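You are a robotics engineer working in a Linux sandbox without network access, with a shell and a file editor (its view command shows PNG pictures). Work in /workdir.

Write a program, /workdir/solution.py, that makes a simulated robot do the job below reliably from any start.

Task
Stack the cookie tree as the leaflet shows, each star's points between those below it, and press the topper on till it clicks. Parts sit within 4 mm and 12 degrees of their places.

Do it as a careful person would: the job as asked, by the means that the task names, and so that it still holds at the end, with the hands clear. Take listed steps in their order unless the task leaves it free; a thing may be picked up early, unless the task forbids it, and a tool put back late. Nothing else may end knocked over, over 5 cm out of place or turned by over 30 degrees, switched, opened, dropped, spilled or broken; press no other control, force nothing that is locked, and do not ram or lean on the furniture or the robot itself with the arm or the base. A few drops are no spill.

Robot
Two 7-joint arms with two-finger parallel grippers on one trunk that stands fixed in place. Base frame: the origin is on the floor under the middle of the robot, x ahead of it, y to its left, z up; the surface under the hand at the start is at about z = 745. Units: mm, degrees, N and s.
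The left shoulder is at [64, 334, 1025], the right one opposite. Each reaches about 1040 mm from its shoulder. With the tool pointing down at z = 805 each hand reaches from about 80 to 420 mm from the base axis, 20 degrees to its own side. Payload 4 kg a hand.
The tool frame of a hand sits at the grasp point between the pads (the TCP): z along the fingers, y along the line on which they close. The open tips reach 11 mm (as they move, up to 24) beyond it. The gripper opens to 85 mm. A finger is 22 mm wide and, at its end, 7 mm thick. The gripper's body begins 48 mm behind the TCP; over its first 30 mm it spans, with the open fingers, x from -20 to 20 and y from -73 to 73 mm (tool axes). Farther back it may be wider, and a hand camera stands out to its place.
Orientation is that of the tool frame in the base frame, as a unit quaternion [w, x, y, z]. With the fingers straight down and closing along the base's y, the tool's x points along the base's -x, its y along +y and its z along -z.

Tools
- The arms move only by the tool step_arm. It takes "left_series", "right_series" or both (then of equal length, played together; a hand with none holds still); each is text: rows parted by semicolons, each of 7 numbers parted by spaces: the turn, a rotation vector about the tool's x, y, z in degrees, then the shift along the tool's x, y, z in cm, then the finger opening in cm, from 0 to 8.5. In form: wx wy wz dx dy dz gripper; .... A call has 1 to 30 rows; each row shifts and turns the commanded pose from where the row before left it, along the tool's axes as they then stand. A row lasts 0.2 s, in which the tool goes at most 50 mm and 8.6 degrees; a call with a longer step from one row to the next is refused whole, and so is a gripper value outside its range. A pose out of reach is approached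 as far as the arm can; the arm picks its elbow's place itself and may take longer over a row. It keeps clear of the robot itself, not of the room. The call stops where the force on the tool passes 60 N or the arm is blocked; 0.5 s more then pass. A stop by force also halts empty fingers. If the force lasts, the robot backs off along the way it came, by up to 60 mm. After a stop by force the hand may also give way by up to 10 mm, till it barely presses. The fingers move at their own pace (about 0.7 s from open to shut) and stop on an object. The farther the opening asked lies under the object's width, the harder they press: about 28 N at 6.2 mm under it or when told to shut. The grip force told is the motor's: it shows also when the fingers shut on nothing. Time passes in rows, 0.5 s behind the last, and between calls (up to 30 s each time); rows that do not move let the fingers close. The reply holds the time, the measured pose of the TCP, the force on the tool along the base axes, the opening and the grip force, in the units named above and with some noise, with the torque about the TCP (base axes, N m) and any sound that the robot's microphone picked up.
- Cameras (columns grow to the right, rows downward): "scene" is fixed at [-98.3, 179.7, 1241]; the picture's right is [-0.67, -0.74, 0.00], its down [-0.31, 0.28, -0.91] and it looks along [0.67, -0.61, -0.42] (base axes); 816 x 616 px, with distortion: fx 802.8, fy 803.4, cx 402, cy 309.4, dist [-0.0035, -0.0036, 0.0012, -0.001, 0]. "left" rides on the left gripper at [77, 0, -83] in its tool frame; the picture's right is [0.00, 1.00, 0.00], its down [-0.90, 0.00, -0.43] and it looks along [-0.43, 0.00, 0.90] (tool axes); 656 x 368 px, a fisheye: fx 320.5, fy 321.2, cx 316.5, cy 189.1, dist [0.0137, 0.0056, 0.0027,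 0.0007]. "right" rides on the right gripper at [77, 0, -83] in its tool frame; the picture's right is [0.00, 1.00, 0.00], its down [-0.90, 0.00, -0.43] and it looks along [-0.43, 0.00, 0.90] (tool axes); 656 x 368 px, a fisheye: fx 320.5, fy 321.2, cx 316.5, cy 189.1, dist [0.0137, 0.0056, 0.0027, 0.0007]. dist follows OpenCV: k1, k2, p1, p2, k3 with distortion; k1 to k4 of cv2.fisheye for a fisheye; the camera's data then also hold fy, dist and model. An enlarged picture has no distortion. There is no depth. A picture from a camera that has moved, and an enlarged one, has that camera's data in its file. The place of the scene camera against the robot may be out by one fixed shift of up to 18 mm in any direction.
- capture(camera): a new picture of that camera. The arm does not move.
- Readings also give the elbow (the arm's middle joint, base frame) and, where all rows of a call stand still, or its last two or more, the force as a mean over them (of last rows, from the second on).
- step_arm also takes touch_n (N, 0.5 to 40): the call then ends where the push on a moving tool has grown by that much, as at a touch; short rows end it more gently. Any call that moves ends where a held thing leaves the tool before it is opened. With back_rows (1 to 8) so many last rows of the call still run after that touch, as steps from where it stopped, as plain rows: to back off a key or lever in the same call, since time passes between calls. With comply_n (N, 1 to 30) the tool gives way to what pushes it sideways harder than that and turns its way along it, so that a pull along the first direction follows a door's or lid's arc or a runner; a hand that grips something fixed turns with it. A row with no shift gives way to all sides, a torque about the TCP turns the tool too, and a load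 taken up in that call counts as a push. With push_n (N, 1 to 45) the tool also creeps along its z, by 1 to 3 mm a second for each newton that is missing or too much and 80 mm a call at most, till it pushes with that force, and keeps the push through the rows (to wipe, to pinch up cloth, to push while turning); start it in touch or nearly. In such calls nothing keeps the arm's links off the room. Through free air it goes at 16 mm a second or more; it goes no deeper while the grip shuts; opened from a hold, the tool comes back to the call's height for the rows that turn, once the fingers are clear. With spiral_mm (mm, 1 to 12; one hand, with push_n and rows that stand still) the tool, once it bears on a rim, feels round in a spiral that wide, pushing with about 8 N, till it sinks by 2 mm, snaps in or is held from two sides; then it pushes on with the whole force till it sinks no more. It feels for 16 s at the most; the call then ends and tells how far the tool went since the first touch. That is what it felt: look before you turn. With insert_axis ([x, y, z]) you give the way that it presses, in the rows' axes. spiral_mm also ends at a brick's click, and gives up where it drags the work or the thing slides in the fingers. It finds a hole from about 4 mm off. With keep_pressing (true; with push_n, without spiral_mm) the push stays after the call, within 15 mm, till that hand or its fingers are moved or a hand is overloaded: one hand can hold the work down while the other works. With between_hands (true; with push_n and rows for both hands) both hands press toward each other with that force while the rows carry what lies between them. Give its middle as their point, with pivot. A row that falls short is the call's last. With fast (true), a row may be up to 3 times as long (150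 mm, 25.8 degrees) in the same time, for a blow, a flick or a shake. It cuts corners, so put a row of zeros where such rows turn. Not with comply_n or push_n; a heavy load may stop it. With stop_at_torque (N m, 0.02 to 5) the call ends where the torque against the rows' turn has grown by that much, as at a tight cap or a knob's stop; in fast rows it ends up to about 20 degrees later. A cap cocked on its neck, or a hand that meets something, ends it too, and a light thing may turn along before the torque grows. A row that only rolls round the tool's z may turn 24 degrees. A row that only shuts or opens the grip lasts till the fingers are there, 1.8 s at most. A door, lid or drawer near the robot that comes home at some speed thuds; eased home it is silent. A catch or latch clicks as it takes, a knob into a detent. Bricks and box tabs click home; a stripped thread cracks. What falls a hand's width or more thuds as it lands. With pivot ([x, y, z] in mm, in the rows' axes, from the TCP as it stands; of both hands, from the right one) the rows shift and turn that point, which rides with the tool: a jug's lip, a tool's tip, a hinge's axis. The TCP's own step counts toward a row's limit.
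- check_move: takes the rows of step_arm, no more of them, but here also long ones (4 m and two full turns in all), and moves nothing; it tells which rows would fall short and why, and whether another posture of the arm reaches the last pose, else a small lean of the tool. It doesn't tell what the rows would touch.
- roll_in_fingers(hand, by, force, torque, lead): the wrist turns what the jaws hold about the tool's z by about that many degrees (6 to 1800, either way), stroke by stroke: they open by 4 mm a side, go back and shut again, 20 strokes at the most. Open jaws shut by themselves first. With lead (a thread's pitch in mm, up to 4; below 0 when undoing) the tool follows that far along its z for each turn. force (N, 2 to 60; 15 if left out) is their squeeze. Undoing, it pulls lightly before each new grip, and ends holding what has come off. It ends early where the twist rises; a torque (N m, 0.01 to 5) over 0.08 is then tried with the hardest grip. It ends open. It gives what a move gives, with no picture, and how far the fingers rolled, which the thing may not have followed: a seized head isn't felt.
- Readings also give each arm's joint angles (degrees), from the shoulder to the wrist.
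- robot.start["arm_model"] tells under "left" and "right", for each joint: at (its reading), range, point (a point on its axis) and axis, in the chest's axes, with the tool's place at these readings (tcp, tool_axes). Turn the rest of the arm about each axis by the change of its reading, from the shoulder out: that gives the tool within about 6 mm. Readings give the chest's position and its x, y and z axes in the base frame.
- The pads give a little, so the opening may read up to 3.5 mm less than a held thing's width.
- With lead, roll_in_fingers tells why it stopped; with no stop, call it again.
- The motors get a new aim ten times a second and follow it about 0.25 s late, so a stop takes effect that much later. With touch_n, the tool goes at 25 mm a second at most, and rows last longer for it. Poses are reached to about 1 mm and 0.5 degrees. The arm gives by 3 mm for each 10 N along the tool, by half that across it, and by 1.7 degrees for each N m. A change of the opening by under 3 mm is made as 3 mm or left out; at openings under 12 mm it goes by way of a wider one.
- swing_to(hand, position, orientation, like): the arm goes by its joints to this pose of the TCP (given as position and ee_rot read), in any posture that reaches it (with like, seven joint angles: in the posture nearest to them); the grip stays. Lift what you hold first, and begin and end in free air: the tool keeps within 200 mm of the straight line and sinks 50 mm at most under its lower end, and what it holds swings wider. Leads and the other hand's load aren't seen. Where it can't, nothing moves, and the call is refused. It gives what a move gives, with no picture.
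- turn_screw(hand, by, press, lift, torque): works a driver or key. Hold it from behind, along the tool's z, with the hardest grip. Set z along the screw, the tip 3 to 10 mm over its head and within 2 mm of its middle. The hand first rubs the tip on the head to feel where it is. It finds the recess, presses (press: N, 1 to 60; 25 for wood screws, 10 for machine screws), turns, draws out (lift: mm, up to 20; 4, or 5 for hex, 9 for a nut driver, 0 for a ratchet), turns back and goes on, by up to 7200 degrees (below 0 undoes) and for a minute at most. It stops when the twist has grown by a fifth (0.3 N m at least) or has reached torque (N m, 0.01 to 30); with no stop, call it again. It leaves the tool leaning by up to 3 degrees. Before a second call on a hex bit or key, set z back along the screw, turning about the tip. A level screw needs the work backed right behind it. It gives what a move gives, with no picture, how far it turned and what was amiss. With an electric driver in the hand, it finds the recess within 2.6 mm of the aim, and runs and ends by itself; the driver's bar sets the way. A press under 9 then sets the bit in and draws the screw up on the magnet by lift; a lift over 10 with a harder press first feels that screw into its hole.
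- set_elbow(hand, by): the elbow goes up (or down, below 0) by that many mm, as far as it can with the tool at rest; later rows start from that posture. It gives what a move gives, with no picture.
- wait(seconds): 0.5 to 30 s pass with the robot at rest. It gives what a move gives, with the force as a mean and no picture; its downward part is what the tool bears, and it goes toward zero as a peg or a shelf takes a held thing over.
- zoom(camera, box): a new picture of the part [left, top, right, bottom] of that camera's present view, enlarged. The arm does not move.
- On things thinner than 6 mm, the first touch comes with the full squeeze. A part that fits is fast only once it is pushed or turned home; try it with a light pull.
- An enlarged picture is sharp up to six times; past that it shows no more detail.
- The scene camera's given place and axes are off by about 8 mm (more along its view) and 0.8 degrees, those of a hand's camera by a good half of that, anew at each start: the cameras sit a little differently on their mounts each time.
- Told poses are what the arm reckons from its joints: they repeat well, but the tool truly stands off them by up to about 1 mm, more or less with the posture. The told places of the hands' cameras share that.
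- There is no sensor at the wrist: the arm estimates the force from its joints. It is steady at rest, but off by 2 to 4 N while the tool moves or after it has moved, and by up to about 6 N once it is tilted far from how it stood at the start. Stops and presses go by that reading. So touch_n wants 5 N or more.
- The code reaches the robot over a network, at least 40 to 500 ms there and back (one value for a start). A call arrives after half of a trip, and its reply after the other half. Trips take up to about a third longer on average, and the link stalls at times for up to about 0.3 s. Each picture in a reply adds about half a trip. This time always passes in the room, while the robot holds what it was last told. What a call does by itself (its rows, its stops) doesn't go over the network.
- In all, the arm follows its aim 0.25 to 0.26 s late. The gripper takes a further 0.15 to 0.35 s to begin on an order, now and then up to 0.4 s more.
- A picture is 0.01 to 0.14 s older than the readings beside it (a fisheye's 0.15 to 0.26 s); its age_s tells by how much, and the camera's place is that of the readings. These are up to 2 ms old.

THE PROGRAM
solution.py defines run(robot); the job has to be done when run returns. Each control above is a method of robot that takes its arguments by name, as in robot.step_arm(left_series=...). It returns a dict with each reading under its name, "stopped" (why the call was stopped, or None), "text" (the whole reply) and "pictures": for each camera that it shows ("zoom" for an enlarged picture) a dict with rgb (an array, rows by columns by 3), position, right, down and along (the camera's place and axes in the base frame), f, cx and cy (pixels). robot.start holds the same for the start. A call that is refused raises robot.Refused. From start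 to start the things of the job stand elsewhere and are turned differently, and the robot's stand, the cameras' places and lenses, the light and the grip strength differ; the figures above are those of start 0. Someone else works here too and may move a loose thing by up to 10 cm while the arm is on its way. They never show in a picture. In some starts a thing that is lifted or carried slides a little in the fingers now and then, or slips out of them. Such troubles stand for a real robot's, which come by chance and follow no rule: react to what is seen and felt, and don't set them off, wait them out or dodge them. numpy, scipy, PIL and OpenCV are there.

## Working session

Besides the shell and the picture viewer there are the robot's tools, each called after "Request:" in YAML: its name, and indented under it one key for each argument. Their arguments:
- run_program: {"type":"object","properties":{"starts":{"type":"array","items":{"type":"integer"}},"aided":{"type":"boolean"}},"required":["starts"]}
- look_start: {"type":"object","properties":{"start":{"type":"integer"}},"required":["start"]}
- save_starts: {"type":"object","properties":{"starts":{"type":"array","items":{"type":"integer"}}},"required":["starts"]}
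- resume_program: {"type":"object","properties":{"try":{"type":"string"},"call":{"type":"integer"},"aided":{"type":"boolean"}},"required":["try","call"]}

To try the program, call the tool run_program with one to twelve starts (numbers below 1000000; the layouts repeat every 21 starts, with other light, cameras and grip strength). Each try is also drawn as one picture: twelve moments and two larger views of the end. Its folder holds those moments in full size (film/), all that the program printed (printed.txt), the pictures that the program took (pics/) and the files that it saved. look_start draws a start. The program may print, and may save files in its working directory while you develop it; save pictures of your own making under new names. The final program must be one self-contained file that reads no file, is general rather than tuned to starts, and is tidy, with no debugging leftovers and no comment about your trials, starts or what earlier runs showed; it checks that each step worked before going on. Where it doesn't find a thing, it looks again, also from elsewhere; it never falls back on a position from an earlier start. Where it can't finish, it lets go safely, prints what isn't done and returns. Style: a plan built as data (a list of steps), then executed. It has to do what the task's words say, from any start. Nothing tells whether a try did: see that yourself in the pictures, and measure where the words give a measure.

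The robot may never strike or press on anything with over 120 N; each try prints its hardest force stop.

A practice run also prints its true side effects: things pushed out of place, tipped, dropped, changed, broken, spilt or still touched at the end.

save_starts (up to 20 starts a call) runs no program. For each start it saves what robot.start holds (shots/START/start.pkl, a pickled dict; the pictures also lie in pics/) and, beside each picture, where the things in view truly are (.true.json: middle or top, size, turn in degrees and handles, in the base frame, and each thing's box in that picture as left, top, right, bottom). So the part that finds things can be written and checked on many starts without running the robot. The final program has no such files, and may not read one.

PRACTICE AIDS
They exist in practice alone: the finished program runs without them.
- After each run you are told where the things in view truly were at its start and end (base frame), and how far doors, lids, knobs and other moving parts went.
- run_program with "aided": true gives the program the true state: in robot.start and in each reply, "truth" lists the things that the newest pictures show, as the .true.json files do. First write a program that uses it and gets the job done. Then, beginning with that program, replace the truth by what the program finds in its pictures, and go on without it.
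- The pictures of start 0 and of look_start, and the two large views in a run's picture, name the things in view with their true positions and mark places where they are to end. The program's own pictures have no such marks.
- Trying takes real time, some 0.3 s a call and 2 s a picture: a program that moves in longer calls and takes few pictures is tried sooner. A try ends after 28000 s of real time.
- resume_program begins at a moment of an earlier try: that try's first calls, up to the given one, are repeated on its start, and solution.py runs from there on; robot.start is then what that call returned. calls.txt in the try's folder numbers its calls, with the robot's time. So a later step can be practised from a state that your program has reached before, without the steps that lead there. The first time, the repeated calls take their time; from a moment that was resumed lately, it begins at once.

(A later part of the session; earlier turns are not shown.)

Request:
run_program:
  starts: [50,73,61,60,46,49]
  aided: true

```text
start 50: the program ran to its end; ended at 947 s after 595 calls; force stops 0; side effects: none; picture: runs/025_start50/film.png
truly, at the start (base frame, mm): marble cookie stand middle [620.0, -531.0, 832.0], turned -102.0 degrees; giant star cookie middle [511.0, -245.0, 766.0], turned -93.0 degrees; ring mint middle [739.0, -489.0, 751.0], turned -68.0 degrees; large star cookie middle [572.0, -780.0, 766.0], turned -77.0 degrees; ring mint middle [433.0, -474.0, 751.0], turned -140.0 degrees; broad star cookie middle [631.0, -305.0, 766.0], turned -67.0 degrees; ring mint middle [762.0, -251.0, 751.0], turned -122.0 degrees; medium star cookie middle [694.0, -725.0, 766.0], turned -51.0 degrees; ring mint middle [505.0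, -514.0, 751.0], turned -167.0 degrees; small star cookie middle [629.0, -190.0, 766.0], turned -41.0 degrees; ring mint middle [454.0, -785.0, 751.0], turned 10.0 degrees; tiny star cookie middle [687.0, -840.0, 766.0], turned -25.0 degrees; ring mint middle [449.0, -562.0, 751.0], turned -160.0 degrees; gold sugar topper middle [532.0, -890.0, 781.0], turned -90.0 degrees; pale cooling board middle [566.0, -252.0, 753.0], turned -93.0 degrees; dark cooling board middle [627.0, -775.0, 753.0], turned -90.0 degrees
truly, at the end (base frame, mm): marble cookie stand middle [620.0, -531.0, 832.0], turned -102.0 degrees; giant star cookie middle [621.0, -531.0, 772.0], turned -150.0 degrees; ring mint middle [620.0, -531.0, 898.0], turned 58.0 degrees; large star cookie middle [621.0, -530.0, 795.0], turned -60.0 degrees; ring mint middle [621.0, -530.0, 875.0], turned -164.0 degrees; broad star cookie middle [620.0, -531.0, 818.0], turned -90.0 degrees; ring mint middle [619.0, -531.0, 784.0], turned -131.0 degrees; medium star cookie middle [621.0, -530.0, 841.0], turned 0.0 degrees; ring mint middle [620.0, -531.0, 829.0], turned 173.0 degrees; small star cookie middle [620.0, -530.0, 864.0], turned -30.0 degrees; ring mint middle [621.0, -530.0, 807.0], turned 49.0 degrees; tiny star cookie middle [621.0, -530.0, 887.0], turned -180.0 degrees; ring mint middle [621.0, -531.0, 852.0], turned -157.0 degrees; gold sugar topper middle [620.0, -531.0, 932.0], turned -150.0 degrees; pale cooling board middle [566.0, -252.0, 753.0], turned -93.0 degrees
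put on part 11, the tiny star: stopped in row 21 (right hand): the held thing left the tool; the commanded pose is now the measured one
put on part 13, the topper: the topper cannot go on the dowel as it is held
The cookie tree is done.

start 73: the program ran to its end; ended at 743 s after 497 calls; force stops 0; side effects: none; picture: runs/025_start73/film.png
truly, at the start (base frame, mm): marble cookie stand middle [540.0, -427.0, 832.0], turned -82.0 degrees; giant star cookie middle [499.0, -138.0, 766.0], turned -92.0 degrees; ring mint middle [860.0, -125.0, 751.0], turned -55.0 degrees; large star cookie middle [572.0, -680.0, 766.0], turned -77.0 degrees; ring mint middle [405.0, -352.0, 751.0], turned 118.0 degrees; broad star cookie middle [618.0, -198.0, 766.0], turned -66.0 degrees; ring mint middle [682.0, -387.0, 751.0], turned -122.0 degrees; medium star cookie middle [694.0, -625.0, 766.0], turned -51.0 degrees; ring mint middle [373.0, -693.0, 751.0], turned 115.0 degrees; small star cookie middle [616.0, -82.0, 766.0], turned -40.0 degrees; ring mint middle [855.0, -654.0, 751.0], turned -58.0 degrees; tiny star cookie middle [687.0, -740.0, 766.0], turned -25.0 degrees; ring mint middle [519.0, -883.0, 751.0], turned 152.0 degrees; gold sugar topper middle [532.0, -790.0, 781.0], turned -90.0 degrees; pale cooling board middle [554.0, -145.0, 753.0], turned -92.0 degrees; dark cooling board middle [627.0, -675.0, 753.0], turned -90.0 degrees
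truly, at the end (base frame, mm): marble cookie stand middle [541.0, -427.0, 832.0], turned -82.0 degrees; giant star cookie middle [541.0, -426.0, 772.0], turned -150.0 degrees; ring mint middle [541.0, -427.0, 875.0], turned 8.0 degrees; large star cookie middle [540.0, -427.0, 795.0], turned 0.0 degrees; ring mint middle [541.0, -427.0, 852.0], turned 82.0 degrees; broad star cookie middle [541.0, -426.0, 818.0], turned -90.0 degrees; ring mint middle [541.0, -427.0, 807.0], turned -124.0 degrees; medium star cookie middle [541.0, -427.0, 841.0], turned -60.0 degrees; ring mint middle [540.0, -427.0, 829.0], turned 106.0 degrees; small star cookie middle [541.0, -427.0, 864.0], turned -90.0 degrees; ring mint middle [541.0, -427.0, 898.0], turned -10.0 degrees; tiny star cookie middle [541.0, -427.0, 887.0], turned 0.0 degrees; ring mint middle [541.0, -427.0, 784.0], turned -111.0 degrees; gold sugar topper middle [541.0, -427.0, 932.0], turned -149.0 degrees; dark cooling board middle [627.0, -675.0, 753.0], turned -90.0 degrees; pale cooling board middle [554.0, -145.0, 753.0], turned -92.0 degrees
The cookie tree is done.

start 61: the program ran to its end; ended at 756 s after 497 calls; force stops 0; side effects: none; picture: runs/025_start61/film.png
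truly, at the start (base frame, mm): marble cookie stand middle [615.0, -433.0, 832.0], turned -83.0 degrees; giant star cookie middle [551.0, -186.0, 766.0], turned -91.0 degrees; ring mint middle [415.0, -577.0, 751.0], turned 139.0 degrees; large star cookie middle [572.0, -680.0, 766.0], turned -77.0 degrees; ring mint middle [471.0, -326.0, 757.0], turned -164.0 degrees; broad star cookie middle [671.0, -244.0, 766.0], turned -65.0 degrees; ring mint middle [612.0, 4.0, 751.0], turned 52.0 degrees; medium star cookie middle [694.0, -625.0, 766.0], turned -51.0 degrees; ring mint middle [738.0, -808.0, 761.0], turned 110.0 degrees; small star cookie middle [667.0, -129.0, 766.0], turned -39.0 degrees; ring mint middle [445.0, -523.0, 751.0], turned 5.0 degrees; tiny star cookie middle [687.0, -740.0, 766.0], turned -25.0 degrees; ring mint middle [835.0, -711.0, 751.0], turned -62.0 degrees; gold sugar topper middle [532.0, -790.0, 781.0], turned -90.0 degrees; pale cooling board middle [606.0, -192.0, 753.0], turned -91.0 degrees; dark cooling board middle [627.0, -675.0, 753.0], turned -90.0 degrees
truly, at the end (base frame, mm): marble cookie stand middle [615.0, -433.0, 832.0], turned -83.0 degrees; giant star cookie middle [615.0, -433.0, 772.0], turned -151.0 degrees; ring mint middle [615.0, -434.0, 829.0], turned 171.0 degrees; large star cookie middle [614.0, -434.0, 795.0], turned -61.0 degrees; ring mint middle [614.0, -433.0, 875.0], turned -86.0 degrees; broad star cookie middle [614.0, -433.0, 818.0], turned 29.0 degrees; ring mint middle [614.0, -433.0, 784.0], turned 51.0 degrees; medium star cookie middle [614.0, -434.0, 841.0], turned -61.0 degrees; ring mint middle [615.0, -433.0, 852.0], turned 173.0 degrees; small star cookie middle [615.0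, -433.0, 864.0], turned -31.0 degrees; ring mint middle [614.0, -433.0, 807.0], turned -6.0 degrees; tiny star cookie middle [615.0, -433.0, 887.0], turned 59.0 degrees; ring mint middle [615.0, -434.0, 898.0], turned -11.0 degrees; gold sugar topper middle [615.0, -433.0, 932.0], turned -151.0 degrees; dark cooling board middle [627.0, -675.0, 753.0], turned -90.0 degrees; pale cooling board middle [606.0, -192.0, 753.0], turned -91.0 degrees
The cookie tree is done.

start 60: the program ran to its end; ended at 1099 s after 645 calls; force stops 0; side effects: none; picture: runs/025_start60/film.png
truly, at the start (base frame, mm): marble cookie stand middle [608.0, -440.0, 832.0], turned -92.0 degrees; giant star cookie middle [622.0, -190.0, 766.0], turned -90.0 degrees; ring mint middle [475.0, -402.0, 751.0], turned 156.0 degrees; large star cookie middle [619.0, -724.0, 766.0], turned -75.0 degrees; ring mint middle [499.0, -271.0, 751.0], turned 2.0 degrees; broad star cookie middle [744.0, -245.0, 766.0], turned -64.0 degrees; ring mint middle [445.0, -221.0, 751.0], turned -106.0 degrees; medium star cookie middle [739.0, -665.0, 766.0], turned -49.0 degrees; ring mint middle [744.0, -472.0, 751.0], turned -6.0 degrees; small star cookie middle [737.0, -130.0, 766.0], turned -38.0 degrees; ring mint middle [776.0, -416.0, 751.0], turned -38.0 degrees; tiny star cookie middle [736.0, -780.0, 766.0], turned -23.0 degrees; ring mint middle [423.0, -630.0, 751.0], turned -132.0 degrees; gold sugar topper middle [583.0, -835.0, 781.0], turned -88.0 degrees; dark cooling board middle [674.0, -717.0, 753.0], turned -88.0 degrees; pale cooling board middle [677.0, -195.0, 753.0], turned -90.0 degrees
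truly, at the end (base frame, mm): marble cookie stand middle [608.0, -440.0, 832.0], turned -92.0 degrees; giant star cookie middle [607.0, -439.0, 772.0], turned 30.0 degrees; ring mint middle [609.0, -439.0, 875.0], turned 98.0 degrees; large star cookie middle [608.0, -439.0, 795.0], turned -60.0 degrees; ring mint middle [609.0, -439.0, 852.0], turned -15.0 degrees; broad star cookie middle [609.0, -439.0, 818.0], turned 30.0 degrees; ring mint middle [609.0, -439.0, 898.0], turned -155.0 degrees; medium star cookie middle [608.0, -439.0, 841.0], turned 60.0 degrees; ring mint middle [609.0, -440.0, 807.0], turned -15.0 degrees; small star cookie middle [608.0, -439.0, 864.0], turned -31.0 degrees; ring mint middle [608.0, -440.0, 784.0], turned -38.0 degrees; tiny star cookie middle [608.0, -439.0, 887.0], turned 120.0 degrees; ring mint middle [609.0, -440.0, 829.0], turned -149.0 degrees; gold sugar topper middle [502.0, -640.0, 754.0], turned -158.0 degrees; dark cooling board middle [674.0, -717.0, 753.0], turned -88.0 degrees; cookie tree leaflet middle [932.0, -439.0, 878.0], turned -89.0 degrees
put on part 1, the giant star: stopped in row 16 (right hand): the held thing left the tool; the commanded pose is now the measured one
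put on part 11, the tiny star: stopped in row 16 (right hand): the held thing left the tool; the commanded pose is now the measured one
put on part 13, the topper: the topper cannot go on the dowel as it is held
put on part 13, the topper: something was in the way of the hand
put on part 13, the topper: no topper was found that the hand can take
put on part 13, the topper: no topper was found that the hand can take

start 46: the program ran to its end; ended at 1045 s after 666 calls; force stops 0; side effects: none; picture: runs/025_start46/film.png
truly, at the start (base frame, mm): marble cookie stand middle [562.0, -495.0, 832.0], turned -98.0 degrees; giant star cookie middle [572.0, -240.0, 766.0], turned -90.0 degrees; ring mint middle [442.0, -134.0, 751.0], turned 125.0 degrees; large star cookie middle [561.0, -764.0, 766.0], turned -76.0 degrees; ring mint middle [450.0, -346.0, 751.0], turned 0.0 degrees; broad star cookie middle [694.0, -295.0, 766.0], turned -64.0 degrees; ring mint middle [546.0, -135.0, 761.0], turned -98.0 degrees; medium star cookie middle [682.0, -707.0, 766.0], turned -50.0 degrees; ring mint middle [723.0, -429.0, 751.0], turned 126.0 degrees; small star cookie middle [687.0, -180.0, 766.0], turned -38.0 degrees; ring mint middle [448.0, -532.0, 751.0], turned 102.0 degrees; tiny star cookie middle [677.0, -822.0, 766.0], turned -24.0 degrees; ring mint middle [792.0, -751.0, 751.0], turned -69.0 degrees; gold sugar topper middle [522.0, -874.0, 781.0], turned -89.0 degrees; pale cooling board middle [627.0, -245.0, 753.0], turned -90.0 degrees; dark cooling board middle [616.0, -758.0, 753.0], turned -89.0 degrees
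truly, at the end (base frame, mm): marble cookie stand middle [562.0, -495.0, 832.0], turned -98.0 degrees; giant star cookie middle [562.0, -495.0, 772.0], turned -90.0 degrees; ring mint middle [562.0, -494.0, 829.0], turned 30.0 degrees; large star cookie middle [561.0, -495.0, 795.0], turned -62.0 degrees; ring mint middle [562.0, -494.0, 898.0], turned -35.0 degrees; broad star cookie middle [562.0, -494.0, 818.0], turned -32.0 degrees; ring mint middle [562.0, -494.0, 875.0], turned -173.0 degrees; medium star cookie middle [562.0, -496.0, 841.0], turned -62.0 degrees; ring mint middle [561.0, -495.0, 784.0], turned 109.0 degrees; small star cookie middle [561.0, -494.0, 864.0], turned -33.0 degrees; ring mint middle [562.0, -495.0, 807.0], turned 91.0 degrees; tiny star cookie middle [562.0, -495.0, 887.0], turned -4.0 degrees; ring mint middle [562.0, -495.0, 852.0], turned -1.0 degrees; gold sugar topper middle [562.0, -495.0, 932.0], turned -150.0 degrees; pale cooling board middle [627.0, -245.0, 753.0], turned -90.0 degrees
put on part 12, the mint: no mint was found that the hand can take
put on part 12, the mint: no mint was found that the hand can take
put on part 13, the topper: the topper cannot go on the dowel as it is held
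The cookie tree is done.

start 49: the program ran to its end; ended at 904 s after 501 calls; force stops 0; side effects: none; picture: runs/025_start49/film.png
truly, at the start (base frame, mm): marble cookie stand middle [550.0, -533.0, 832.0], turned -92.0 degrees; giant star cookie middle [552.0, -294.0, 766.0], turned -91.0 degrees; ring mint middle [692.0, -494.0, 751.0], turned -108.0 degrees; large star cookie middle [532.0, -820.0, 766.0], turned -88.0 degrees; ring mint middle [428.0, -622.0, 751.0], turned 124.0 degrees; broad star cookie middle [673.0, -351.0, 766.0], turned -65.0 degrees; ring mint middle [768.0, -126.0, 751.0], turned 3.0 degrees; medium star cookie middle [662.0, -790.0, 766.0], turned -62.0 degrees; ring mint middle [688.0, -580.0, 751.0], turned -86.0 degrees; small star cookie middle [668.0, -236.0, 766.0], turned -39.0 degrees; ring mint middle [675.0, -696.0, 756.0], turned -27.0 degrees; tiny star cookie middle [633.0, -901.0, 766.0], turned -36.0 degrees; ring mint middle [531.0, -704.0, 761.0], turned 83.0 degrees; gold sugar topper middle [455.0, -918.0, 781.0], turned 139.0 degrees
truly, at the end (base frame, mm): marble cookie stand middle [550.0, -533.0, 832.0], turned -92.0 degrees; giant star cookie middle [550.0, -533.0, 772.0], turned -90.0 degrees; ring mint middle [550.0, -533.0, 898.0], turned 28.0 degrees; large star cookie middle [550.0, -533.0, 795.0], turned -60.0 degrees; ring mint middle [551.0, -533.0, 875.0], turned 98.0 degrees; broad star cookie middle [551.0, -533.0, 818.0], turned -30.0 degrees; ring mint middle [549.0, -532.0, 784.0], turned -14.0 degrees; medium star cookie middle [551.0, -532.0, 841.0], turned 60.0 degrees; ring mint middle [551.0, -533.0, 829.0], turned -103.0 degrees; small star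 cookie middle [550.0, -533.0, 864.0], turned -90.0 degrees; ring mint middle [550.0, -533.0, 807.0], turned -8.0 degrees; tiny star cookie middle [551.0, -533.0, 887.0], turned 60.0 degrees; ring mint middle [550.0, -532.0, 852.0], turned 114.0 degrees; gold sugar topper middle [550.0, -533.0, 932.0], turned -150.0 degrees; pale cooling board middle [607.0, -300.0, 753.0], turned -91.0 degrees
The cookie tree is done.
```

```bash
cd /workdir; cat dev/log.sh; grep -n "put on part 13" runs/025_start60/log.txt; awk '/===== put on part 13/{f=1} f' runs/025_start60/log.txt | cut -c1-230 | head -150
```

```text
#!/bin/sh
# usage: log.sh rundir pattern
grep -v '   \. ' $1/log.txt | grep -E "${2:-.}" | sed -E 's/  +/ /g; s/\[ /[/g; s/ \]/]/g' | cut -c1-${3:-200}
613:[ 955.2 c566] ===== put on part 13, the topper (real 3142)
[ 955.2 c566] ===== put on part 13, the topper (real 3142)
[ 955.2 c566] grasps topper 5 ('[ 582.8 -836.9  754.9] y-88.5 l0.0', 'hand', '[ 582.5 -827.4  804.2] y-268.5 l148.0', 'cost', 0)
[ 959.7 c568]    . step_arm 16  [613.2, -826.7, 964.5] F [-0.6, -1.7, -1.2] op 25.1 0.1 q [-18, 55, 37, 49, -5, 62, -51]  
[ 963.7 c569]    . step_arm 5 {'touch_n': 8} [613.2, -826.9, 884.4] F [0.2, -1.7, -0.9] op 25.1 0.1 q [-17, 59, 36, 56, -6, 51, -53]  
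[ 963.7 c570] follow_up [216] 0.91 [ 582.6 -835.4  754.7] y-87.7 l0.0 moved [-0.2  1.6 -0.2] | gold suga [583.0, -835.0, 781.0] y-88.0 t0
[ 965.3 c571]    . step_arm 3  [582.8, -825.4, 884.2] F [-0.8, -2.5, -0.3] op 25.1 0.1 q [-17, 55, 36, 65, -5, 46, -51]  
[ 969.1 c572]    . step_arm 9 {'touch_n': 6} [582.2, -826.1, 809.7] F [-0.4, -1.9, 0.3] op 25.1 0.1 q [-17, 61, 35, 68, -6, 37, -53]  
[ 969.1 c573] follow_up [216, 217] 0.90 [ 582.7 -835.4  754.4] y-88.3 l0.0 moved [ 0.1 -0.  -0.3] | gold suga [583.0, -835.0, 781.0] y-88.0 t0
[ 970.8 c574]    . step_arm 4 {'touch_n': 6} [582.6, -826.4, 803.0] F [-1.7, -1.2, 1.5] op 25.1 0.0 q [-17, 62, 35, 68, -6, 37, -53]  
[ 972.3 c575]    . step_arm 1  [582.6, -826.4, 803.0] F [-1.7, -1.2, 1.4] op 9.9 19.1 q [-17, 62, 35, 68, -6, 37, -53]  
[ 972.3 c576] gauge 218 0.87 [0. 0. 0.] [0.7 0.1 0.1] vs plan [-1.  -0.7 -1. ]
[ 973.9 c577]    . step_arm 4  [583.6, -826.0, 823.3] F [1.6, -0.1, -0.8] op 9.9 18.7 q [-17, 60, 35, 67, -6, 39, -53]  
[ 973.9 c578] hold 219 [0.89] local [-0. -0.  0.] tip [ -24.5 -396.2 -144.6] y-88.8 l0.3 | gold suga [584.0, -834.0, 801.0] y-88.0 t0
[ 973.9 c578] TROUBLE the topper cannot go on the dowel as it is held pic 219 last fit (0.89, '[ 584.2 -834.9  774.6] y-88.8 l0.2')
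[ 978.0 c579]    . step_arm 16  [581.9, -825.4, 1007.6] F [-0.8, -0.3, -1.2] op 9.9 19.7 q [-18, 49, 37, 53, -4, 62, -48]  
[ 978.0 c579] SET DOWN
[ 983.0 c581]    . step_arm 15  [469.5, -571.0, 987.6] F [-0.2, -0.4, 0.4] op 9.9 18.7 q [27, 27, 54, 102, 10, 48, -74]  
[ 989.3 c582]    . step_arm 10 {'touch_n': 8} [470.0, -571.7, 843.4] F [0.1, -1.2, 0.2] op 2.3 0.1 q [20, 42, 47, 112, 3, 26, -78]  STOP stopped in row 8 (right hand): the held thing left the tool; the commanded pose is now the me
[ 989.3 c582] TROUBLE something was in the way of the hand pic 219 last fit (0.89, '[ 584.2 -834.9  774.6] y-88.8 l0.2')
[ 990.5 c583]    . step_arm 1  [470.0, -571.7, 843.4] F [0.3, -1.3, 0.3] op 24.3 0.1 q [20, 42, 46, 112, 3, 26, -78]  
[ 992.2 c584]    . step_arm 5  [470.2, -558.3, 876.4] F [-1.0, -0.6, -0.7] op 24.3 0.1 q [24, 39, 49, 111, 4, 32, -78]  
[ 994.6 c585]    . step_arm 9  [470.2, -558.3, 983.5] F [-2.1, -1.5, -1.7] op 24.3 0.0 q [29, 28, 55, 103, 10, 48, -76]  
[ 996.2 c586]    . step_arm 1  [470.2, -558.4, 983.3] F [-2.0, -1.7, -1.7] op 84.7 0.0 q [29, 28, 55, 103, 10, 48, -76]  
[ 999.7 c587]    . step_arm 14  [619.5, -470.5, 1005.1] F [-0.4, -0.7, 0.0] op 84.7 0.0 q [6, 44, 49, 59, -32, 89, -113]  
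[1001.6 c589]    . step_arm 5  [580.0, -411.7, 1005.4] F [1.1, -1.2, 0.4] op 84.7 0.0 q [18, 37, 50, 73, -28, 83, -116]  
[1001.6 c590]   locate Shape [220, 221] [0.24, 0.26, 0.24, 0.28] [ 608.3 -437.2  887.9] y34.9 l2.2
[1001.6 c590]   locate Shape [220, 221] [0.31, 0.28, 0.23, 0.4] [ 581.7 -474.1  908.4] y-38.8 l102.9
[1001.6 c590] inspect [ 608.7 -438.7  903.9] None None
[1005.7 c591]    . step_arm 8  [391.3, -437.7, 1019.4] F [0.6, -0.4, -0.9] op 84.7 0.1 q [39, 13, 70, 105, -13, 71, -140]  
[1009.0 c593]    . step_arm 12  [391.6, -778.1, 1020.5] F [1.6, -3.0, -0.8] op 84.7 0.0 q [-28, 42, 56, 62, -34, 90, -104]  
[1011.8 c595]    . step_arm 9  [602.7, -747.0, 1040.3] F [0.4, -1.2, -1.1] op 84.7 0.1 q [-27, 49, 49, 45, -50, 87, -121]  
[1014.8 c597]    . step_arm 11  [632.2, -438.0, 1040.0] F [0.2, -0.1, -1.0] op 84.7 0.1 q [16, 35, 55, 73, -39, 75, -132]  
[1018.2 c599]    . step_arm 12  [610.7, -97.1, 1039.2] F [0.6, -1.0, 0.4] op 84.7 0.0 q [47, 35, 49, 71, -34, 72, -144]  
[1020.9 c601]    . step_arm 9  [401.4, -108.3, 1019.0] F [-0.6, 0.9, 0.3] op 84.7 0.1 q [71, 19, 52, 95, -15, 73, -146]  
[1020.9 c602] stand 0.40 [ 604.7 -440.8  919. ] y0.0 l0.0
[1020.9 c602] leaflet 0.71 [ 835.4 -440.5  747.1] y0.6 l29.0
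[1020.9 c602] boards [(0.5, '[ 672.6 -717.   749.8] y-268.4 l0.0'), (0.45, '[ 671.5 -194.3  749.9] y89.5 l0.0')]
[1027.5 c603]    . step_arm 18  [428.2, -676.8, 958.5] F [-2.2, 0.8, 0.0] op 84.7 0.1 q [-15, 36, 49, 83, -28, 73, -54]  
[1028.7 c604]    . step_arm 2 {'touch_n': 8} [428.3, -676.0, 951.1] F [-2.5, 0.1, 1.5] op 84.7 0.1 q [-15, 37, 49, 84, -28, 72, -54]  
[1030.6 c606]    . step_arm 5  [487.4, -712.4, 950.4] F [-0.1, -0.1, 0.0] op 84.7 0.0 q [-20, 45, 46, 67, -31, 80, -58]  
[1030.6 c607]   locate Shape [228, 229] [0.31, 0.23, 0.35, 0.22] [ 504.4 -648.9  733.8] y-265.5 l3.7
[1030.6 c607]   locate Shape [228, 229] [0.19, 0.74, 0.33, 0.36] [ 493.4 -614.7  756.1] y-120.3 l98.3
[1030.6 c607] inspect [ 490.5 -646.4  745. ] ('topper', '[ 493.4 -614.7  756.1] y-120.3 l98.3') | gold suga [502.0, -640.0, 754.0] y-158.0 t98
[1030.6 c607] grasps topper 0 []
[1030.6 c607] TROUBLE no topper was found that the hand can take pic 229 last fit (0.36, '[ 529.  -623.1  759.4] y-260.9 l103.3')
[1033.5 c608]    . step_arm 2  [488.2, -712.9, 971.0] F [-0.6, 1.0, -0.9] op 84.7 0.0 q [-20, 44, 47, 65, -31, 82, -59]  
[1034.3 c609]    . step_arm 1  [488.2, -712.6, 970.6] F [-1.1, 1.2, -1.1] op 84.7 0.1 q [-20, 44, 47, 65, -31, 82, -59]  
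[1037.4 c610]    . step_arm 11  [347.0, -441.0, 1021.0] F [-0.7, -1.2, -2.1] op 84.7 0.0 q [60, 10, 94, 111, -11, 71, -137]  
[1040.8 c612]    . step_arm 12  [346.4, -781.6, 1019.7] F [-1.0, 1.3, -0.9] op 84.7 0.0 q [-28, 41, 61, 68, -35, 89, -97]  
[1044.2 c614]    . step_arm 9  [556.0, -751.9, 1040.5] F [-1.8, -0.7, -0.2] op 84.7 0.0 q [-25, 45, 54, 54, -52, 87, -114]  
[1048.0 c616]    . step_arm 11  [587.0, -441.9, 1040.1] F [0.1, -0.6, -0.7] op 84.7 0.0 q [21, 30, 61, 83, -38, 72, -127]  
[1051.4 c618]    . step_arm 12  [566.6, -100.9, 1039.7] F [-0.6, -1.3, 1.6] op 84.7 0.0 q [56, 31, 56, 80, -34, 70, -143]  
[1054.0 c620]    . step_arm 9  [357.3, -111.7, 1019.9] F [0.2, -0.1, -1.5] op 84.7 0.1 q [84, 15, 60, 102, -13, 71, -150]  
[1054.0 c621] stand 0.39 [ 609.2 -441.8  919. ] y0.0 l0.0
[1054.0 c621] leaflet 0.77 [ 836.4 -441.   747.3] y0.5 l28.7
[1054.0 c621] boards [(0.58, '[ 674.2 -717.7  749.9] y-268.3 l0.0'), (0.54, '[ 676.2 -195.2  749.9] y89.6 l0.0')]
[1060.7 c622]    . step_arm 18  [550.4, -667.9, 958.5] F [-0.1, -0.1, -0.3] op 84.7 0.1 q [-30, 43, 11, 59, -8, 78, -7]  
[1061.8 c623]    . step_arm 2 {'touch_n': 8} [550.6, -668.0, 950.4] F [-0.5, -0.6, 0.0] op 84.7 0.0 q [-30, 43, 11, 60, -8, 77, -7]  
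[1063.7 c625]    . step_arm 5  [499.9, -715.9, 950.6] F [0.3, 0.7, 0.0] op 84.7 0.1 q [-36, 42, 11, 63, -7, 76, 0]  
[1063.7 c626]   locate Shape [236, 237] [0.19, 0.21, 0.22, 0.17] [ 503.5 -640.8  749.7] y-266.0 l4.9
[1063.7 c626]   locate Shape [236, 237] [0.17, 0.79, 0.47, 0.51] [ 492.8 -614.9  756. ] y-121.5 l98.2
[1063.7 c626] inspect [ 487.7 -648.   745. ] ('topper', '[ 492.8 -614.9  756. ] y-121.5 l98.2') | gold suga [502.0, -640.0, 754.0] y-158.0 t98
[1063.7 c626] grasps topper 0 []
[1063.7 c626] TROUBLE no topper was found that the hand can take pic 237 last fit (0.51, '[ 473.7 -646.9  758.6] y-121.8 l98.4')
[1066.8 c627]    . step_arm 2  [499.6, -715.9, 969.7] F [-0.6, 0.6, -2.6] op 84.7 0.1 q [-36, 41, 11, 61, -7, 79, 0]  
[1067.7 c628]    . step_arm 1  [499.8, -715.8, 970.1] F [-1.0, 0.1, -2.3] op 84.7 0.1 q [-36, 41, 11, 61, -7, 79, 0]  
[1072.3 c629]    . step_arm 20  [379.3, -473.9, 1020.7] F [-0.9, -1.0, -0.5] op 84.7 0.0 q [8, 8, 38, 104, -6, 70, -144]  
[1075.6 c631]    . step_arm 12  [378.8, -813.5, 1019.3] F [-0.3, 0.3, -1.0] op 84.7 0.0 q [-40, 42, 40, 56, -26, 90, -108]  
[1078.2 c633]    . step_arm 9  [589.5, -783.5, 1039.3] F [0.3, -2.1, -0.1] op 84.7 0.0 q [-37, 50, 33, 37, -40, 88, -125]  
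[1081.2 c635]    . step_arm 11  [618.2, -473.5, 1039.9] F [-1.1, 0.3, 1.2] op 84.7 0.1 q [2, 29, 34, 74, -27, 70, -136]  
[1084.5 c637]    . step_arm 12  [598.6, -133.5, 1039.6] F [0.1, -0.3, -0.5] op 84.7 0.0 q [34, 27, 26, 76, -19, 66, -151]  
[1087.1 c639]    . step_arm 9  [388.1, -143.5, 1021.2] F [0.6, -0.7, 0.0] op 84.7 0.0 q [48, 11, 23, 99, -4, 70, -154]  
[1087.1 c640] stand 0.42 [ 608.3 -441.3  919. ] y0.0 l0.0
[1087.1 c640] leaflet 0.70 [ 835.6 -441.2  747.1] y0.6 l28.8
[1087.1 c640] boards [(0.64, '[ 674.4 -717.5  750. ] y-268.4 l0.0'), (0.59, '[ 676.2 -195.5  749.9] y89.7 l0.0')]
[1095.5 c641]    . step_arm 26  [498.2, -583.8, 957.7] F [-1.5, 0.8, 1.4] op 84.7 0.1 q [-26, 31, 6, 81, -4, 68, 87]  
[1096.6 c642]    . step_arm 2 {'touch_n': 8} [497.9, -582.9, 950.5] F [-1.5, -1.1, -0.4] op 84.7 0.1 q [-26, 31, 6, 83, -4, 67, 87]  
[1098.5 c644]    . step_arm 5  [554.8, -624.7, 950.3] F [0.3, 0.0, 0.1] op 84.7 0.1 q [-28, 40, 6, 65, -4, 74, 88]  
[1098.5 c645]   locate Shape [244, 245] [0.14, 0.2, 0.3, 0.25] [ 494.1 -627.8  740.8] y46.6 l2.3
[1098.5 c645]   locate Shape [244, 245] [0.17, 0.88, 0.4, 0.42] [ 492.3 -616.8  754.3] y-125.9 l98.2
[1098.5 c645] inspect [ 489.4 -648.6  745. ] ('topper', '[ 492.3 -616.8  754.3] y-125.9 l98.2') | gold suga [502.0, -640.0, 754.0] y-158.0 t98
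[1098.5 c645] grasps topper 0 []
[1098.5 c645] TROUBLE no topper was found that the hand can take pic 245 last fit (0.42, '[ 489.8 -619.   743.1] y-45.6 l86.4')
[1098.5 c645] ABORT
```

View /workdir/runs/025_start60/film.png

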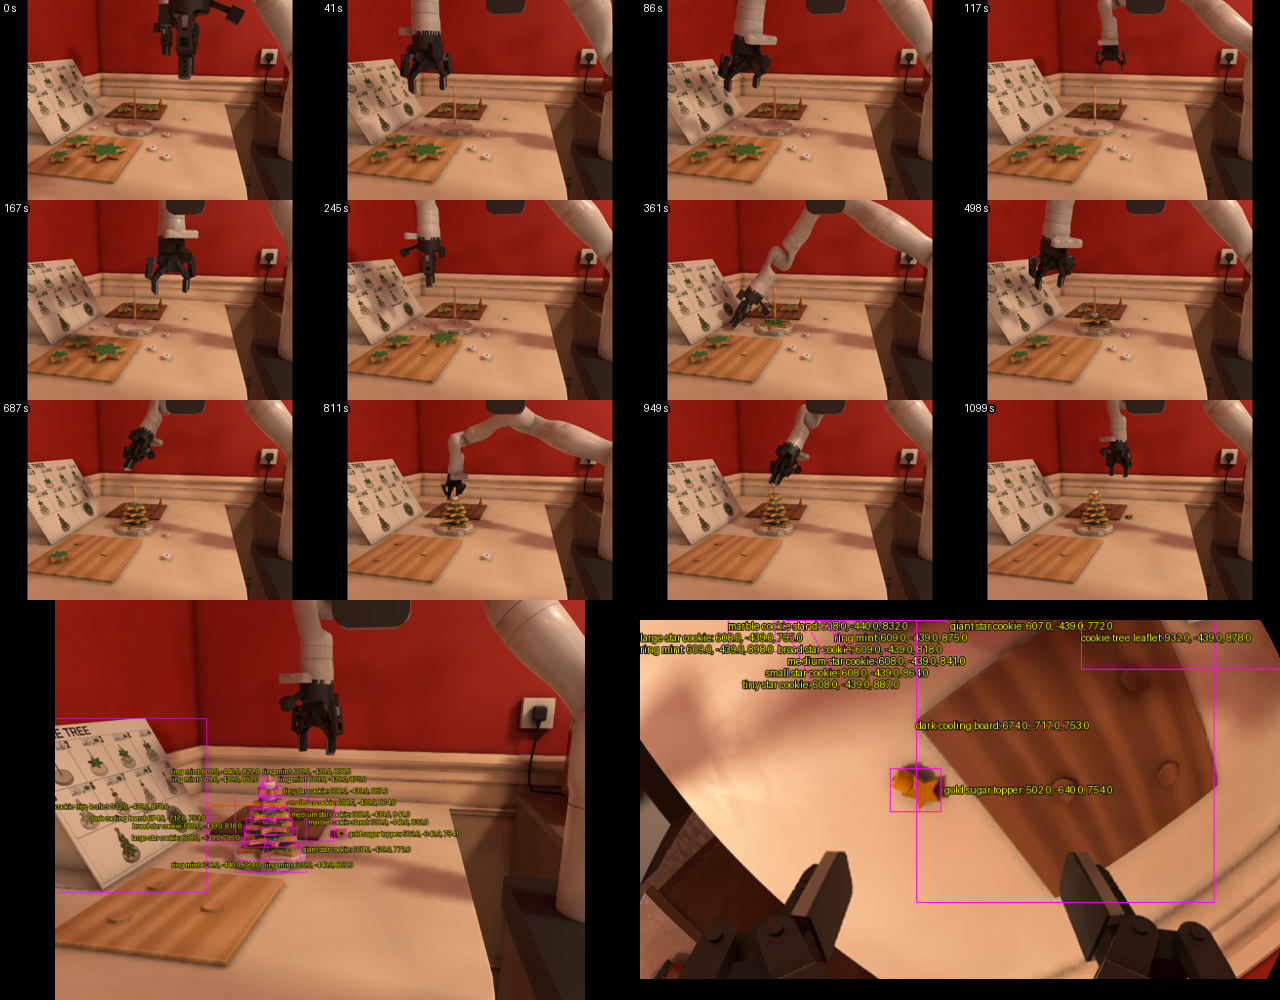

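```bash
cd /workdir; for s in 46 50 60 73 49 61; do echo "#### $s"; dev/log.sh runs/025_start$s 'TROUBLE|CHANGE|SET|grasps .* 0 |check_move' 220; done; echo; awk '/===== put on part 12/{f=1} /===== put on part 13/{f=0} f' runs/025_start46/log.txt | grep -v '   \. ' | cut -c1-230
```

```text
#### 46
[771.0 c501] grasps mint 0 []
[771.0 c501] TROUBLE no mint was found that the hand can take pic 198 last fit (0.82, '[564.1 -493.8 880.3] y-4.1 l0.2')
[839.0 c539] grasps mint 0 []
[839.0 c539] TROUBLE no mint was found that the hand can take pic 214 last fit (0.29, '[495.4 -882.8 749.3] y-4.0 l86.4')
[933.0 c603] TROUBLE the topper cannot go on the dowel as it is held pic 239 last fit (0.88, '[523.6 -875.1 773.8] y-89.6 l0.8')
[937.1 c604] SET DOWN
#### 50
[205.2 c120] hold 49 [0.23, 0.16, 0.15, 0.7, 0.7, 0.7] local [0.2 -0.1 0.7] CHANGE [-1.7 -0. -3.1] [0. -3.9 -0.] tip [0.3 -0.1 -9.9] y30.5 l4.0 | giant sta [621.0, -530.0, 915.0] y-150.0 t4
[207.2 c122] hold 50 [0.1, 0.26, 0.3, 0.26, 0.67, 0.66] local [0.3 0.3 -0.6] CHANGE [3.2 0.1 6.] [0.1 7.2 -0.1] tip [0.5 -0.4 36.7] y30.4 l3.1 | giant sta [621.0, -530.0, 961.0] y-150.0 t3
[655.6 c433] TROUBLE stopped in row 21 (right hand): the held thing left the tool; the commanded pose is now the measured one pic 169 last fit (0.82, '[687.1 -840.1 781.5] y-85.5 l0.3')
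[831.5 c532] TROUBLE the topper cannot go on the dowel as it is held pic 205 last fit (0.82, '[532.4 -891. 775.] y-90.0 l0.3')
[835.6 c533] SET DOWN
#### 60
[191.8 c109] hold 44 [0.05, 0.29, 0.29, 0.29, 0.81, 0.81] local [0.1 -0.6 0.5] CHANGE [6.7 0.2 12.6] [-0.1 13.3 -0.1] tip [13.3 249.4 -152.2] y30.5 l12.9 | giant sta [621.0, -191.0, 773.0] y-89.0 t13
[196.4 c111] TROUBLE stopped in row 16 (right hand): the held thing left the tool; the commanded pose is now the measured one pic 44 last fit (0.81, '[621.4 -191.6 767.] y30.5 l12.9')
[821.6 c483] TROUBLE stopped in row 16 (right hand): the held thing left the tool; the commanded pose is now the measured one pic 183 last fit (0.82, '[735. -780.2 781.1] y-84.1 l0.4')
[973.9 c578] TROUBLE the topper cannot go on the dowel as it is held pic 219 last fit (0.89, '[584.2 -834.9 774.6] y-88.8 l0.2')
[978.0 c579] SET DOWN
[989.3 c582] TROUBLE something was in the way of the hand pic 219 last fit (0.89, '[584.2 -834.9 774.6] y-88.8 l0.2')
[1030.6 c607] grasps topper 0 []
[1030.6 c607] TROUBLE no topper was found that the hand can take pic 229 last fit (0.36, '[529. -623.1 759.4] y-260.9 l103.3')
[1063.7 c626] grasps topper 0 []
[1063.7 c626] TROUBLE no topper was found that the hand can take pic 237 last fit (0.51, '[473.7 -646.9 758.6] y-121.8 l98.4')
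[1098.5 c645] grasps topper 0 []
[1098.5 c645] TROUBLE no topper was found that the hand can take pic 245 last fit (0.42, '[489.8 -619. 743.1] y-45.6 l86.4')
#### 73
[696.3 c462] hold 180 [0.65, 0.56, 0.73, 0.58, 0.55, 0.71] local [0.7 0.3 0.1] CHANGE [-0.6 0.3 0.4] [0.1 2. -0.1] tip [-0.1 0.3 -20.3] y60.2 l2.1 | ring mint [541.0, -426.0, 898.0] y-10.0 t0
#### 49
#### 61

[ 771.0 c501] ===== put on part 12, the mint (real 2744)
[ 771.0 c501] grasps mint 0 []
[ 771.0 c501] TROUBLE no mint was found that the hand can take pic 198 last fit (0.82, '[ 564.1 -493.8  880.3] y-4.1 l0.2')
[ 781.8 c507]   locate Mint [199, 200] [0.28, 0.13, 0.16, 0.35, 0.25] [ 564.6 -477.1  890. ] y-201.3 l94.0
[ 781.8 c507] inspect [ 563.1 -494.6  890.9] None None
[ 805.7 c519] stand 0.36 [ 560.7 -498.3  919. ] y0.0 l0.0
[ 805.7 c519] leaflet 0.61 [ 774.2 -488.1  746.9] y-0.4 l29.9
[ 805.7 c519] boards [(0.43, '[ 611.8 -759.4  749.9] y-269.7 l0.0'), (0.45, '[ 625.  -246.6  749.9] y89.6 l0.0')]
[ 813.5 c524]   locate Mint [207, 208] [0.78, 0.69, 0.67, 0.59, 0.6] [ 452.4 -345.4  746.6] y-0.5 l0.1
[ 813.5 c524] inspect [ 449. -348.  745.] None None
[ 821.4 c529]   locate Mint [209, 210] [0.2, 0.26, 0.31, 0.19, 0.27] [ 743.7 -372.1  748.4] y-268.1 l89.3
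[ 821.4 c529] inspect [ 749.  -378.   754.9] None None
[ 829.5 c534]   locate Mint [211, 212] [0.2, 0.34, 0.31, 0.35, 0.28] [ 511.5 -371.   750.5] y-266.0 l71.5
[ 829.5 c534] inspect [ 500.  -378.   754.9] None None
[ 839.0 c539]   locate Mint [213, 214] [0.18, 0.36, 0.42, 0.42, 0.29] [ 493.3 -882.6  748.2] y0.1 l68.1
[ 839.0 c539] inspect [ 488.  -891.   754.9] None None
[ 839.0 c539] grasps mint 0 []
[ 839.0 c539] TROUBLE no mint was found that the hand can take pic 214 last fit (0.29, '[ 495.4 -882.8  749.3] y-4.0 l86.4')
[ 848.2 c545]   locate Mint [215, 216] [0.32, 0.33, 0.27, 0.33, 0.34] [ 539.8 -506.4  948.3] y-98.5 l26.2
[ 848.2 c545] inspect [ 563.1 -494.6  890.9] None None
[ 867.4 c557] stand 0.36 [ 561.  -499.4  919. ] y0.0 l0.0
[ 867.4 c557] leaflet 0.56 [ 775.1 -487.3  747. ] y-0.2 l29.8
[ 867.4 c557] boards [(0.4, '[ 607.7 -755.2  750.1] y0.2 l0.0'), (0.43, '[ 625.6 -245.   750. ] y89.6 l0.0')]
[ 876.3 c562]   locate Mint [223, 224] [0.79, 0.6, 0.67, 0.59, 0.55] [ 450.8 -346.5  751.6] y0.3 l2.2
[ 876.3 c562] inspect [ 449. -348.  745.] ('mint', '[ 450.9 -346.1  750.9] y0.3 l0.0') | ring mint [450.0, -346.0, 751.0] y0.0 t0
[ 876.3 c562] grasps mint 547 ('[ 450.9 -346.1  751. ] y-269.7 l0.0', 'hand', '[ 450.9 -354.1  771.8] y-269.7 l142.0', 'cost', 0.0)
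[ 888.1 c566] follow_up [225] 0.87 [ 450.3 -343.1  750.9] y-270.0 l0.0 moved [-0.6  3.  -0.1] | ring mint [450.0, -346.0, 751.0] y0.0 t0
[ 893.2 c569] follow_up [225, 226] 0.88 [ 450.3 -342.9  751. ] y-269.8 l0.0 moved [0.  0.2 0.1] | ring mint [450.0, -346.0, 751.0] y0.0 t0
[ 896.8 c572] gauge 227 0.87 [0. 0. 0.] [ 0.1 -0.1 -0.3] vs plan [ 0.8 -0.1  0.2]
[ 898.3 c574] hold 228 [0.91] local [ 0.3 -0.  -0.1] tip [-112.9  151.3 -147.6] y-270.0 l0.2 | ring mint [450.0, -346.0, 771.0] y0.0 t0
[ 904.2 c579]   locate Dowel [229, 230] [0.88, 0.88, 0.88, 0.88, 0.88] [ 563.1 -492.6  918.9] y-0.9 l0.0
[ 904.2 c579] dowel [ 563.1 -492.6  918.9] was [ 563.1 -494.6  918.1] hand [ 558.7 -500.7 1005.5] y56.0 l141.8 | marble co [562.0, -495.0, 832.0] y-98.0 t0
[ 904.2 c580] hold 231 [0.9] local [ 0.3  0.  -0.1] tip [ 29.5 -21.1  66.1] y55.8 l0.1 | ring mint [591.0, -516.0, 985.0] y-35.0 t0
[ 907.8 c582]   home_in [-0.3  0.1  0.6]
[ 907.8 c583] hold 232 [0.89] local [ 0.3  0.  -0.1] tip [ 0.1  0.5 16.5] y55.9 l0.1 | ring mint [561.0, -494.0, 936.0] y-35.0 t0
[ 909.1 c584]   home_in [-0.1 -0.2 -0.4]
[ 910.7 c586] hold 233 [0.9] local [ 0.2  0.  -0.1] tip [ 0.1  0.3 -7. ] y55.8 l0.1 | ring mint [561.0, -495.0, 912.0] y-35.0 t0
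[ 912.4 c588] hold 234 [0.81] local [ 0.1  0.  -0. ] tip [  0.5   0.5 -20.6] y55.8 l0.1 | ring mint [562.0, -494.0, 898.0] y-35.0 t0
[ 915.3 c591] SEATED mint 235 0.81 [0.3 0.3 0.3] dyaw -0.7 | ring mint [562.0, -494.0, 898.0] y-35.0 t0
```

```bash
cd /workdir; cat dev/t44.py | head -60; cat dev/lib2.py; cat dev/sub.py
```

```text
exec(open('/workdir/dev/lib.py').read())
def things(s):
    T={}
    for f in glob.glob(f'/workdir/shots/{s}/pics/*.true.json'):
        for t in json.load(open(f))['things']: T[t['name'],tuple(t['centre'])]=t
    return list(T.values())
if not os.path.exists('/workdir/dev/leaflets.pkl'):
    L={}
    for s in range(21):
        f=glob.glob(f'/workdir/shots/{s}/pics/*scene.png')[0]; c=loadpic(f); v=View(c,told(c),np.eye(4),pose((0,0,3000)),85)
        fit=find_leaflet([v]); L[s]=fit.frame; print(s,round(fit.support,2),fit.frame[:3,3],round(yaw_of(fit.frame),1),round(lean(fit.frame),1))
    pickle.dump(L,open('/workdir/dev/leaflets.pkl','wb'))
L=pickle.load(open('/workdir/dev/leaflets.pkl','rb'))
class FakeArm: pass
def build(s,rng=None,move=None):
    sc=Scene(); sc.leaflet=pose([L[s][0,3],L[s][1,3],747],turn(UP*yaw_of(L[s]))@turn(Y*28.5)); T=things(s)
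    for t in T:
        if 'board' in t['name']: sc.boards.append(upright([*t['centre'][:2],750],t['yaw']))
        if 'marble' in t['name']: sc.tip=np.array([*t['centre'][:2],919.])
    for t in T:
        n=t['name']; c=np.array(t['centre'])
        if 'star cookie' in n: sc.add(Part([k for k in STARS if k.name in n][0],upright([*c[:2],761],t['yaw'])))
        if 'topper' in n: sc.add(Part(TOPPER,upright([*c[:2],t['foot_top_z'][0]],t['yaw'])))
        if 'mint' in n:
            ax=np.eye(3)
            if t['tilt']>10:
                b=min(sc.boards,key=lambda b:length(b[:3,3]-c)); loc=placed(inverse(b),c); k=abs(loc[:2]).argmax(); out=b[:3,k]*np.sign(loc[k])
                ax=turn(UP*(bearing(out) if t['tilt']<85 else t['yaw']+90))@turn(Y*t['tilt'])
            sc.add(Part(MINT,pose(c,ax)))
    return sc
def simulate(sc,tag):
    j=Job.__new__(Job); j.scene=sc; j.arm=FakeArm(); j.arm.aim=SURVEY[-1]; j.hold=None; j.arm.grip=85; out=[]
    def go(goal):
        legs=j.route(goal); P=[j.arm.aim]+[p for l in legs for p in l]
        d=max(apart(a,b) for a,b in zip(P,P[1:])); r=max(length(turn_vector(a[:3,:3].T@b[:3,:3])) for a,b in zip(P,P[1:]))
        assert d<49.9 and r<8.55,(d,r)
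        rel=sc.relief(2); room=min(rel.room(placed(p,j.body())) for p in [q for l in zip(legs[0][-1:]+legs[1],legs[1]) for q in way(*l,stride=15,twist=5)])
        j.arm.aim=goal; return max(map(strain,P)),room,len(P)
    for kind in STACK:
        Gs=grasps(sc,kind,MOUNT0[:3,3],[])
        if not Gs: out.append(f'{kind.name}:NONE {[p.frame[:3,3] for p in sc.loose if p.kind is kind]}'); sc.loose.remove([p for p in sc.loose if p.kind is kind][0]); sc.tree.append(Part(kind,sc.seat(kind,sc.seat_yaws(kind)[0]))); continue
        part,fr,grip=Gs[0]; hand=fr@grip.hand; j.arm.grip=grip.width+15; sc.loose.remove(part)
        a=go(shifted(hand,UP*80)); j.hold=Hold(kind,inverse(grip.hand),grip); j.arm.aim=shifted(hand,UP*20)
        pl=Planner(sc).placings(kind,grip,j.hold.frame)
        note=''
        if pl: seat=pl[0][1]; b=go(j.lookout(seat))
        else: seat=sc.seat(kind,sc.seat_yaws(kind)[0]); b=(0,99,0); note=f' REGRIP g{[g is grip for g in kind.grips].index(True)} y{yaw_of(hand):.0f}'
        s=max(a[0],b[0]); room=min(a[1],b[1]); n=len([g for g in Gs if g[0] is part])
        if max(a[2],b[2])>70: note+=f' rows{a[2]},{b[2]}'
        if s>.9 or room<8 or note or (n<3 and kind is not TOPPER): out.append(f'{kind.name}{part.frame[:2,3]} n{n} t{180-lean(hand):.0f} s{s:.2f} r{room:.0f}{note}')
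        sc.tree.append(Part(kind,seat)); j.hold=None; j.arm.aim=shifted(j.arm.aim,UP*0)
    print(tag,*out,sep=' | ',flush=True)
if __name__=='__main__':
    for s in map(int,sys.argv[1:]):
        t=time.time(); sc=build(s); simulate(sc,f'{s} missing{[k.name for k in sc.missing(STACK)]}' ) if not sc.missing(STACK) else print(s,'missing',[k.name for k in sc.missing(STACK)])
exec(open('/workdir/dev/lib.py').read())
class Run:
    def __init__(s,d):
        s.d=d; s.rec={r[0]:r for r in pickle.load(open(d+'/views.pkl','rb'))}; s.files=[f for f in sorted(glob.glob(d+'/pics/*.png')) if '/000_' not in f]
        s.log=open(d+'/log.txt').read().splitlines()
    def view(s,i):
        _,hand,C,op,T=s.rec[i]; c=loadpic(s.files[i-1]); v=View(c,told(c),C,hand,op); v.index=i; v.truth=T; return v
def sub(path, old, new, count=1):
    s=open(path).read()
    assert s.count(old)>=1, (path, old)
    if count==1: assert s.count(old)==1, (path, old, s.count(old))
    open(path,'w').write(s.replace(old,new))
def between(path, a, b, new):
    s=open(path).read(); i=s.index(a); j=s.index(b,i) if b else len(s)
    open(path,'w').write(s[:i]+new+s[j:])
A,B,C,D,E,F,G=[f'/workdir/src/{n}.py' for n in 'a_geometry b_shapes c_vision d_detect e_arm f_scene g_job'.split()]
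H='/workdir/dev/hooks.py'
```

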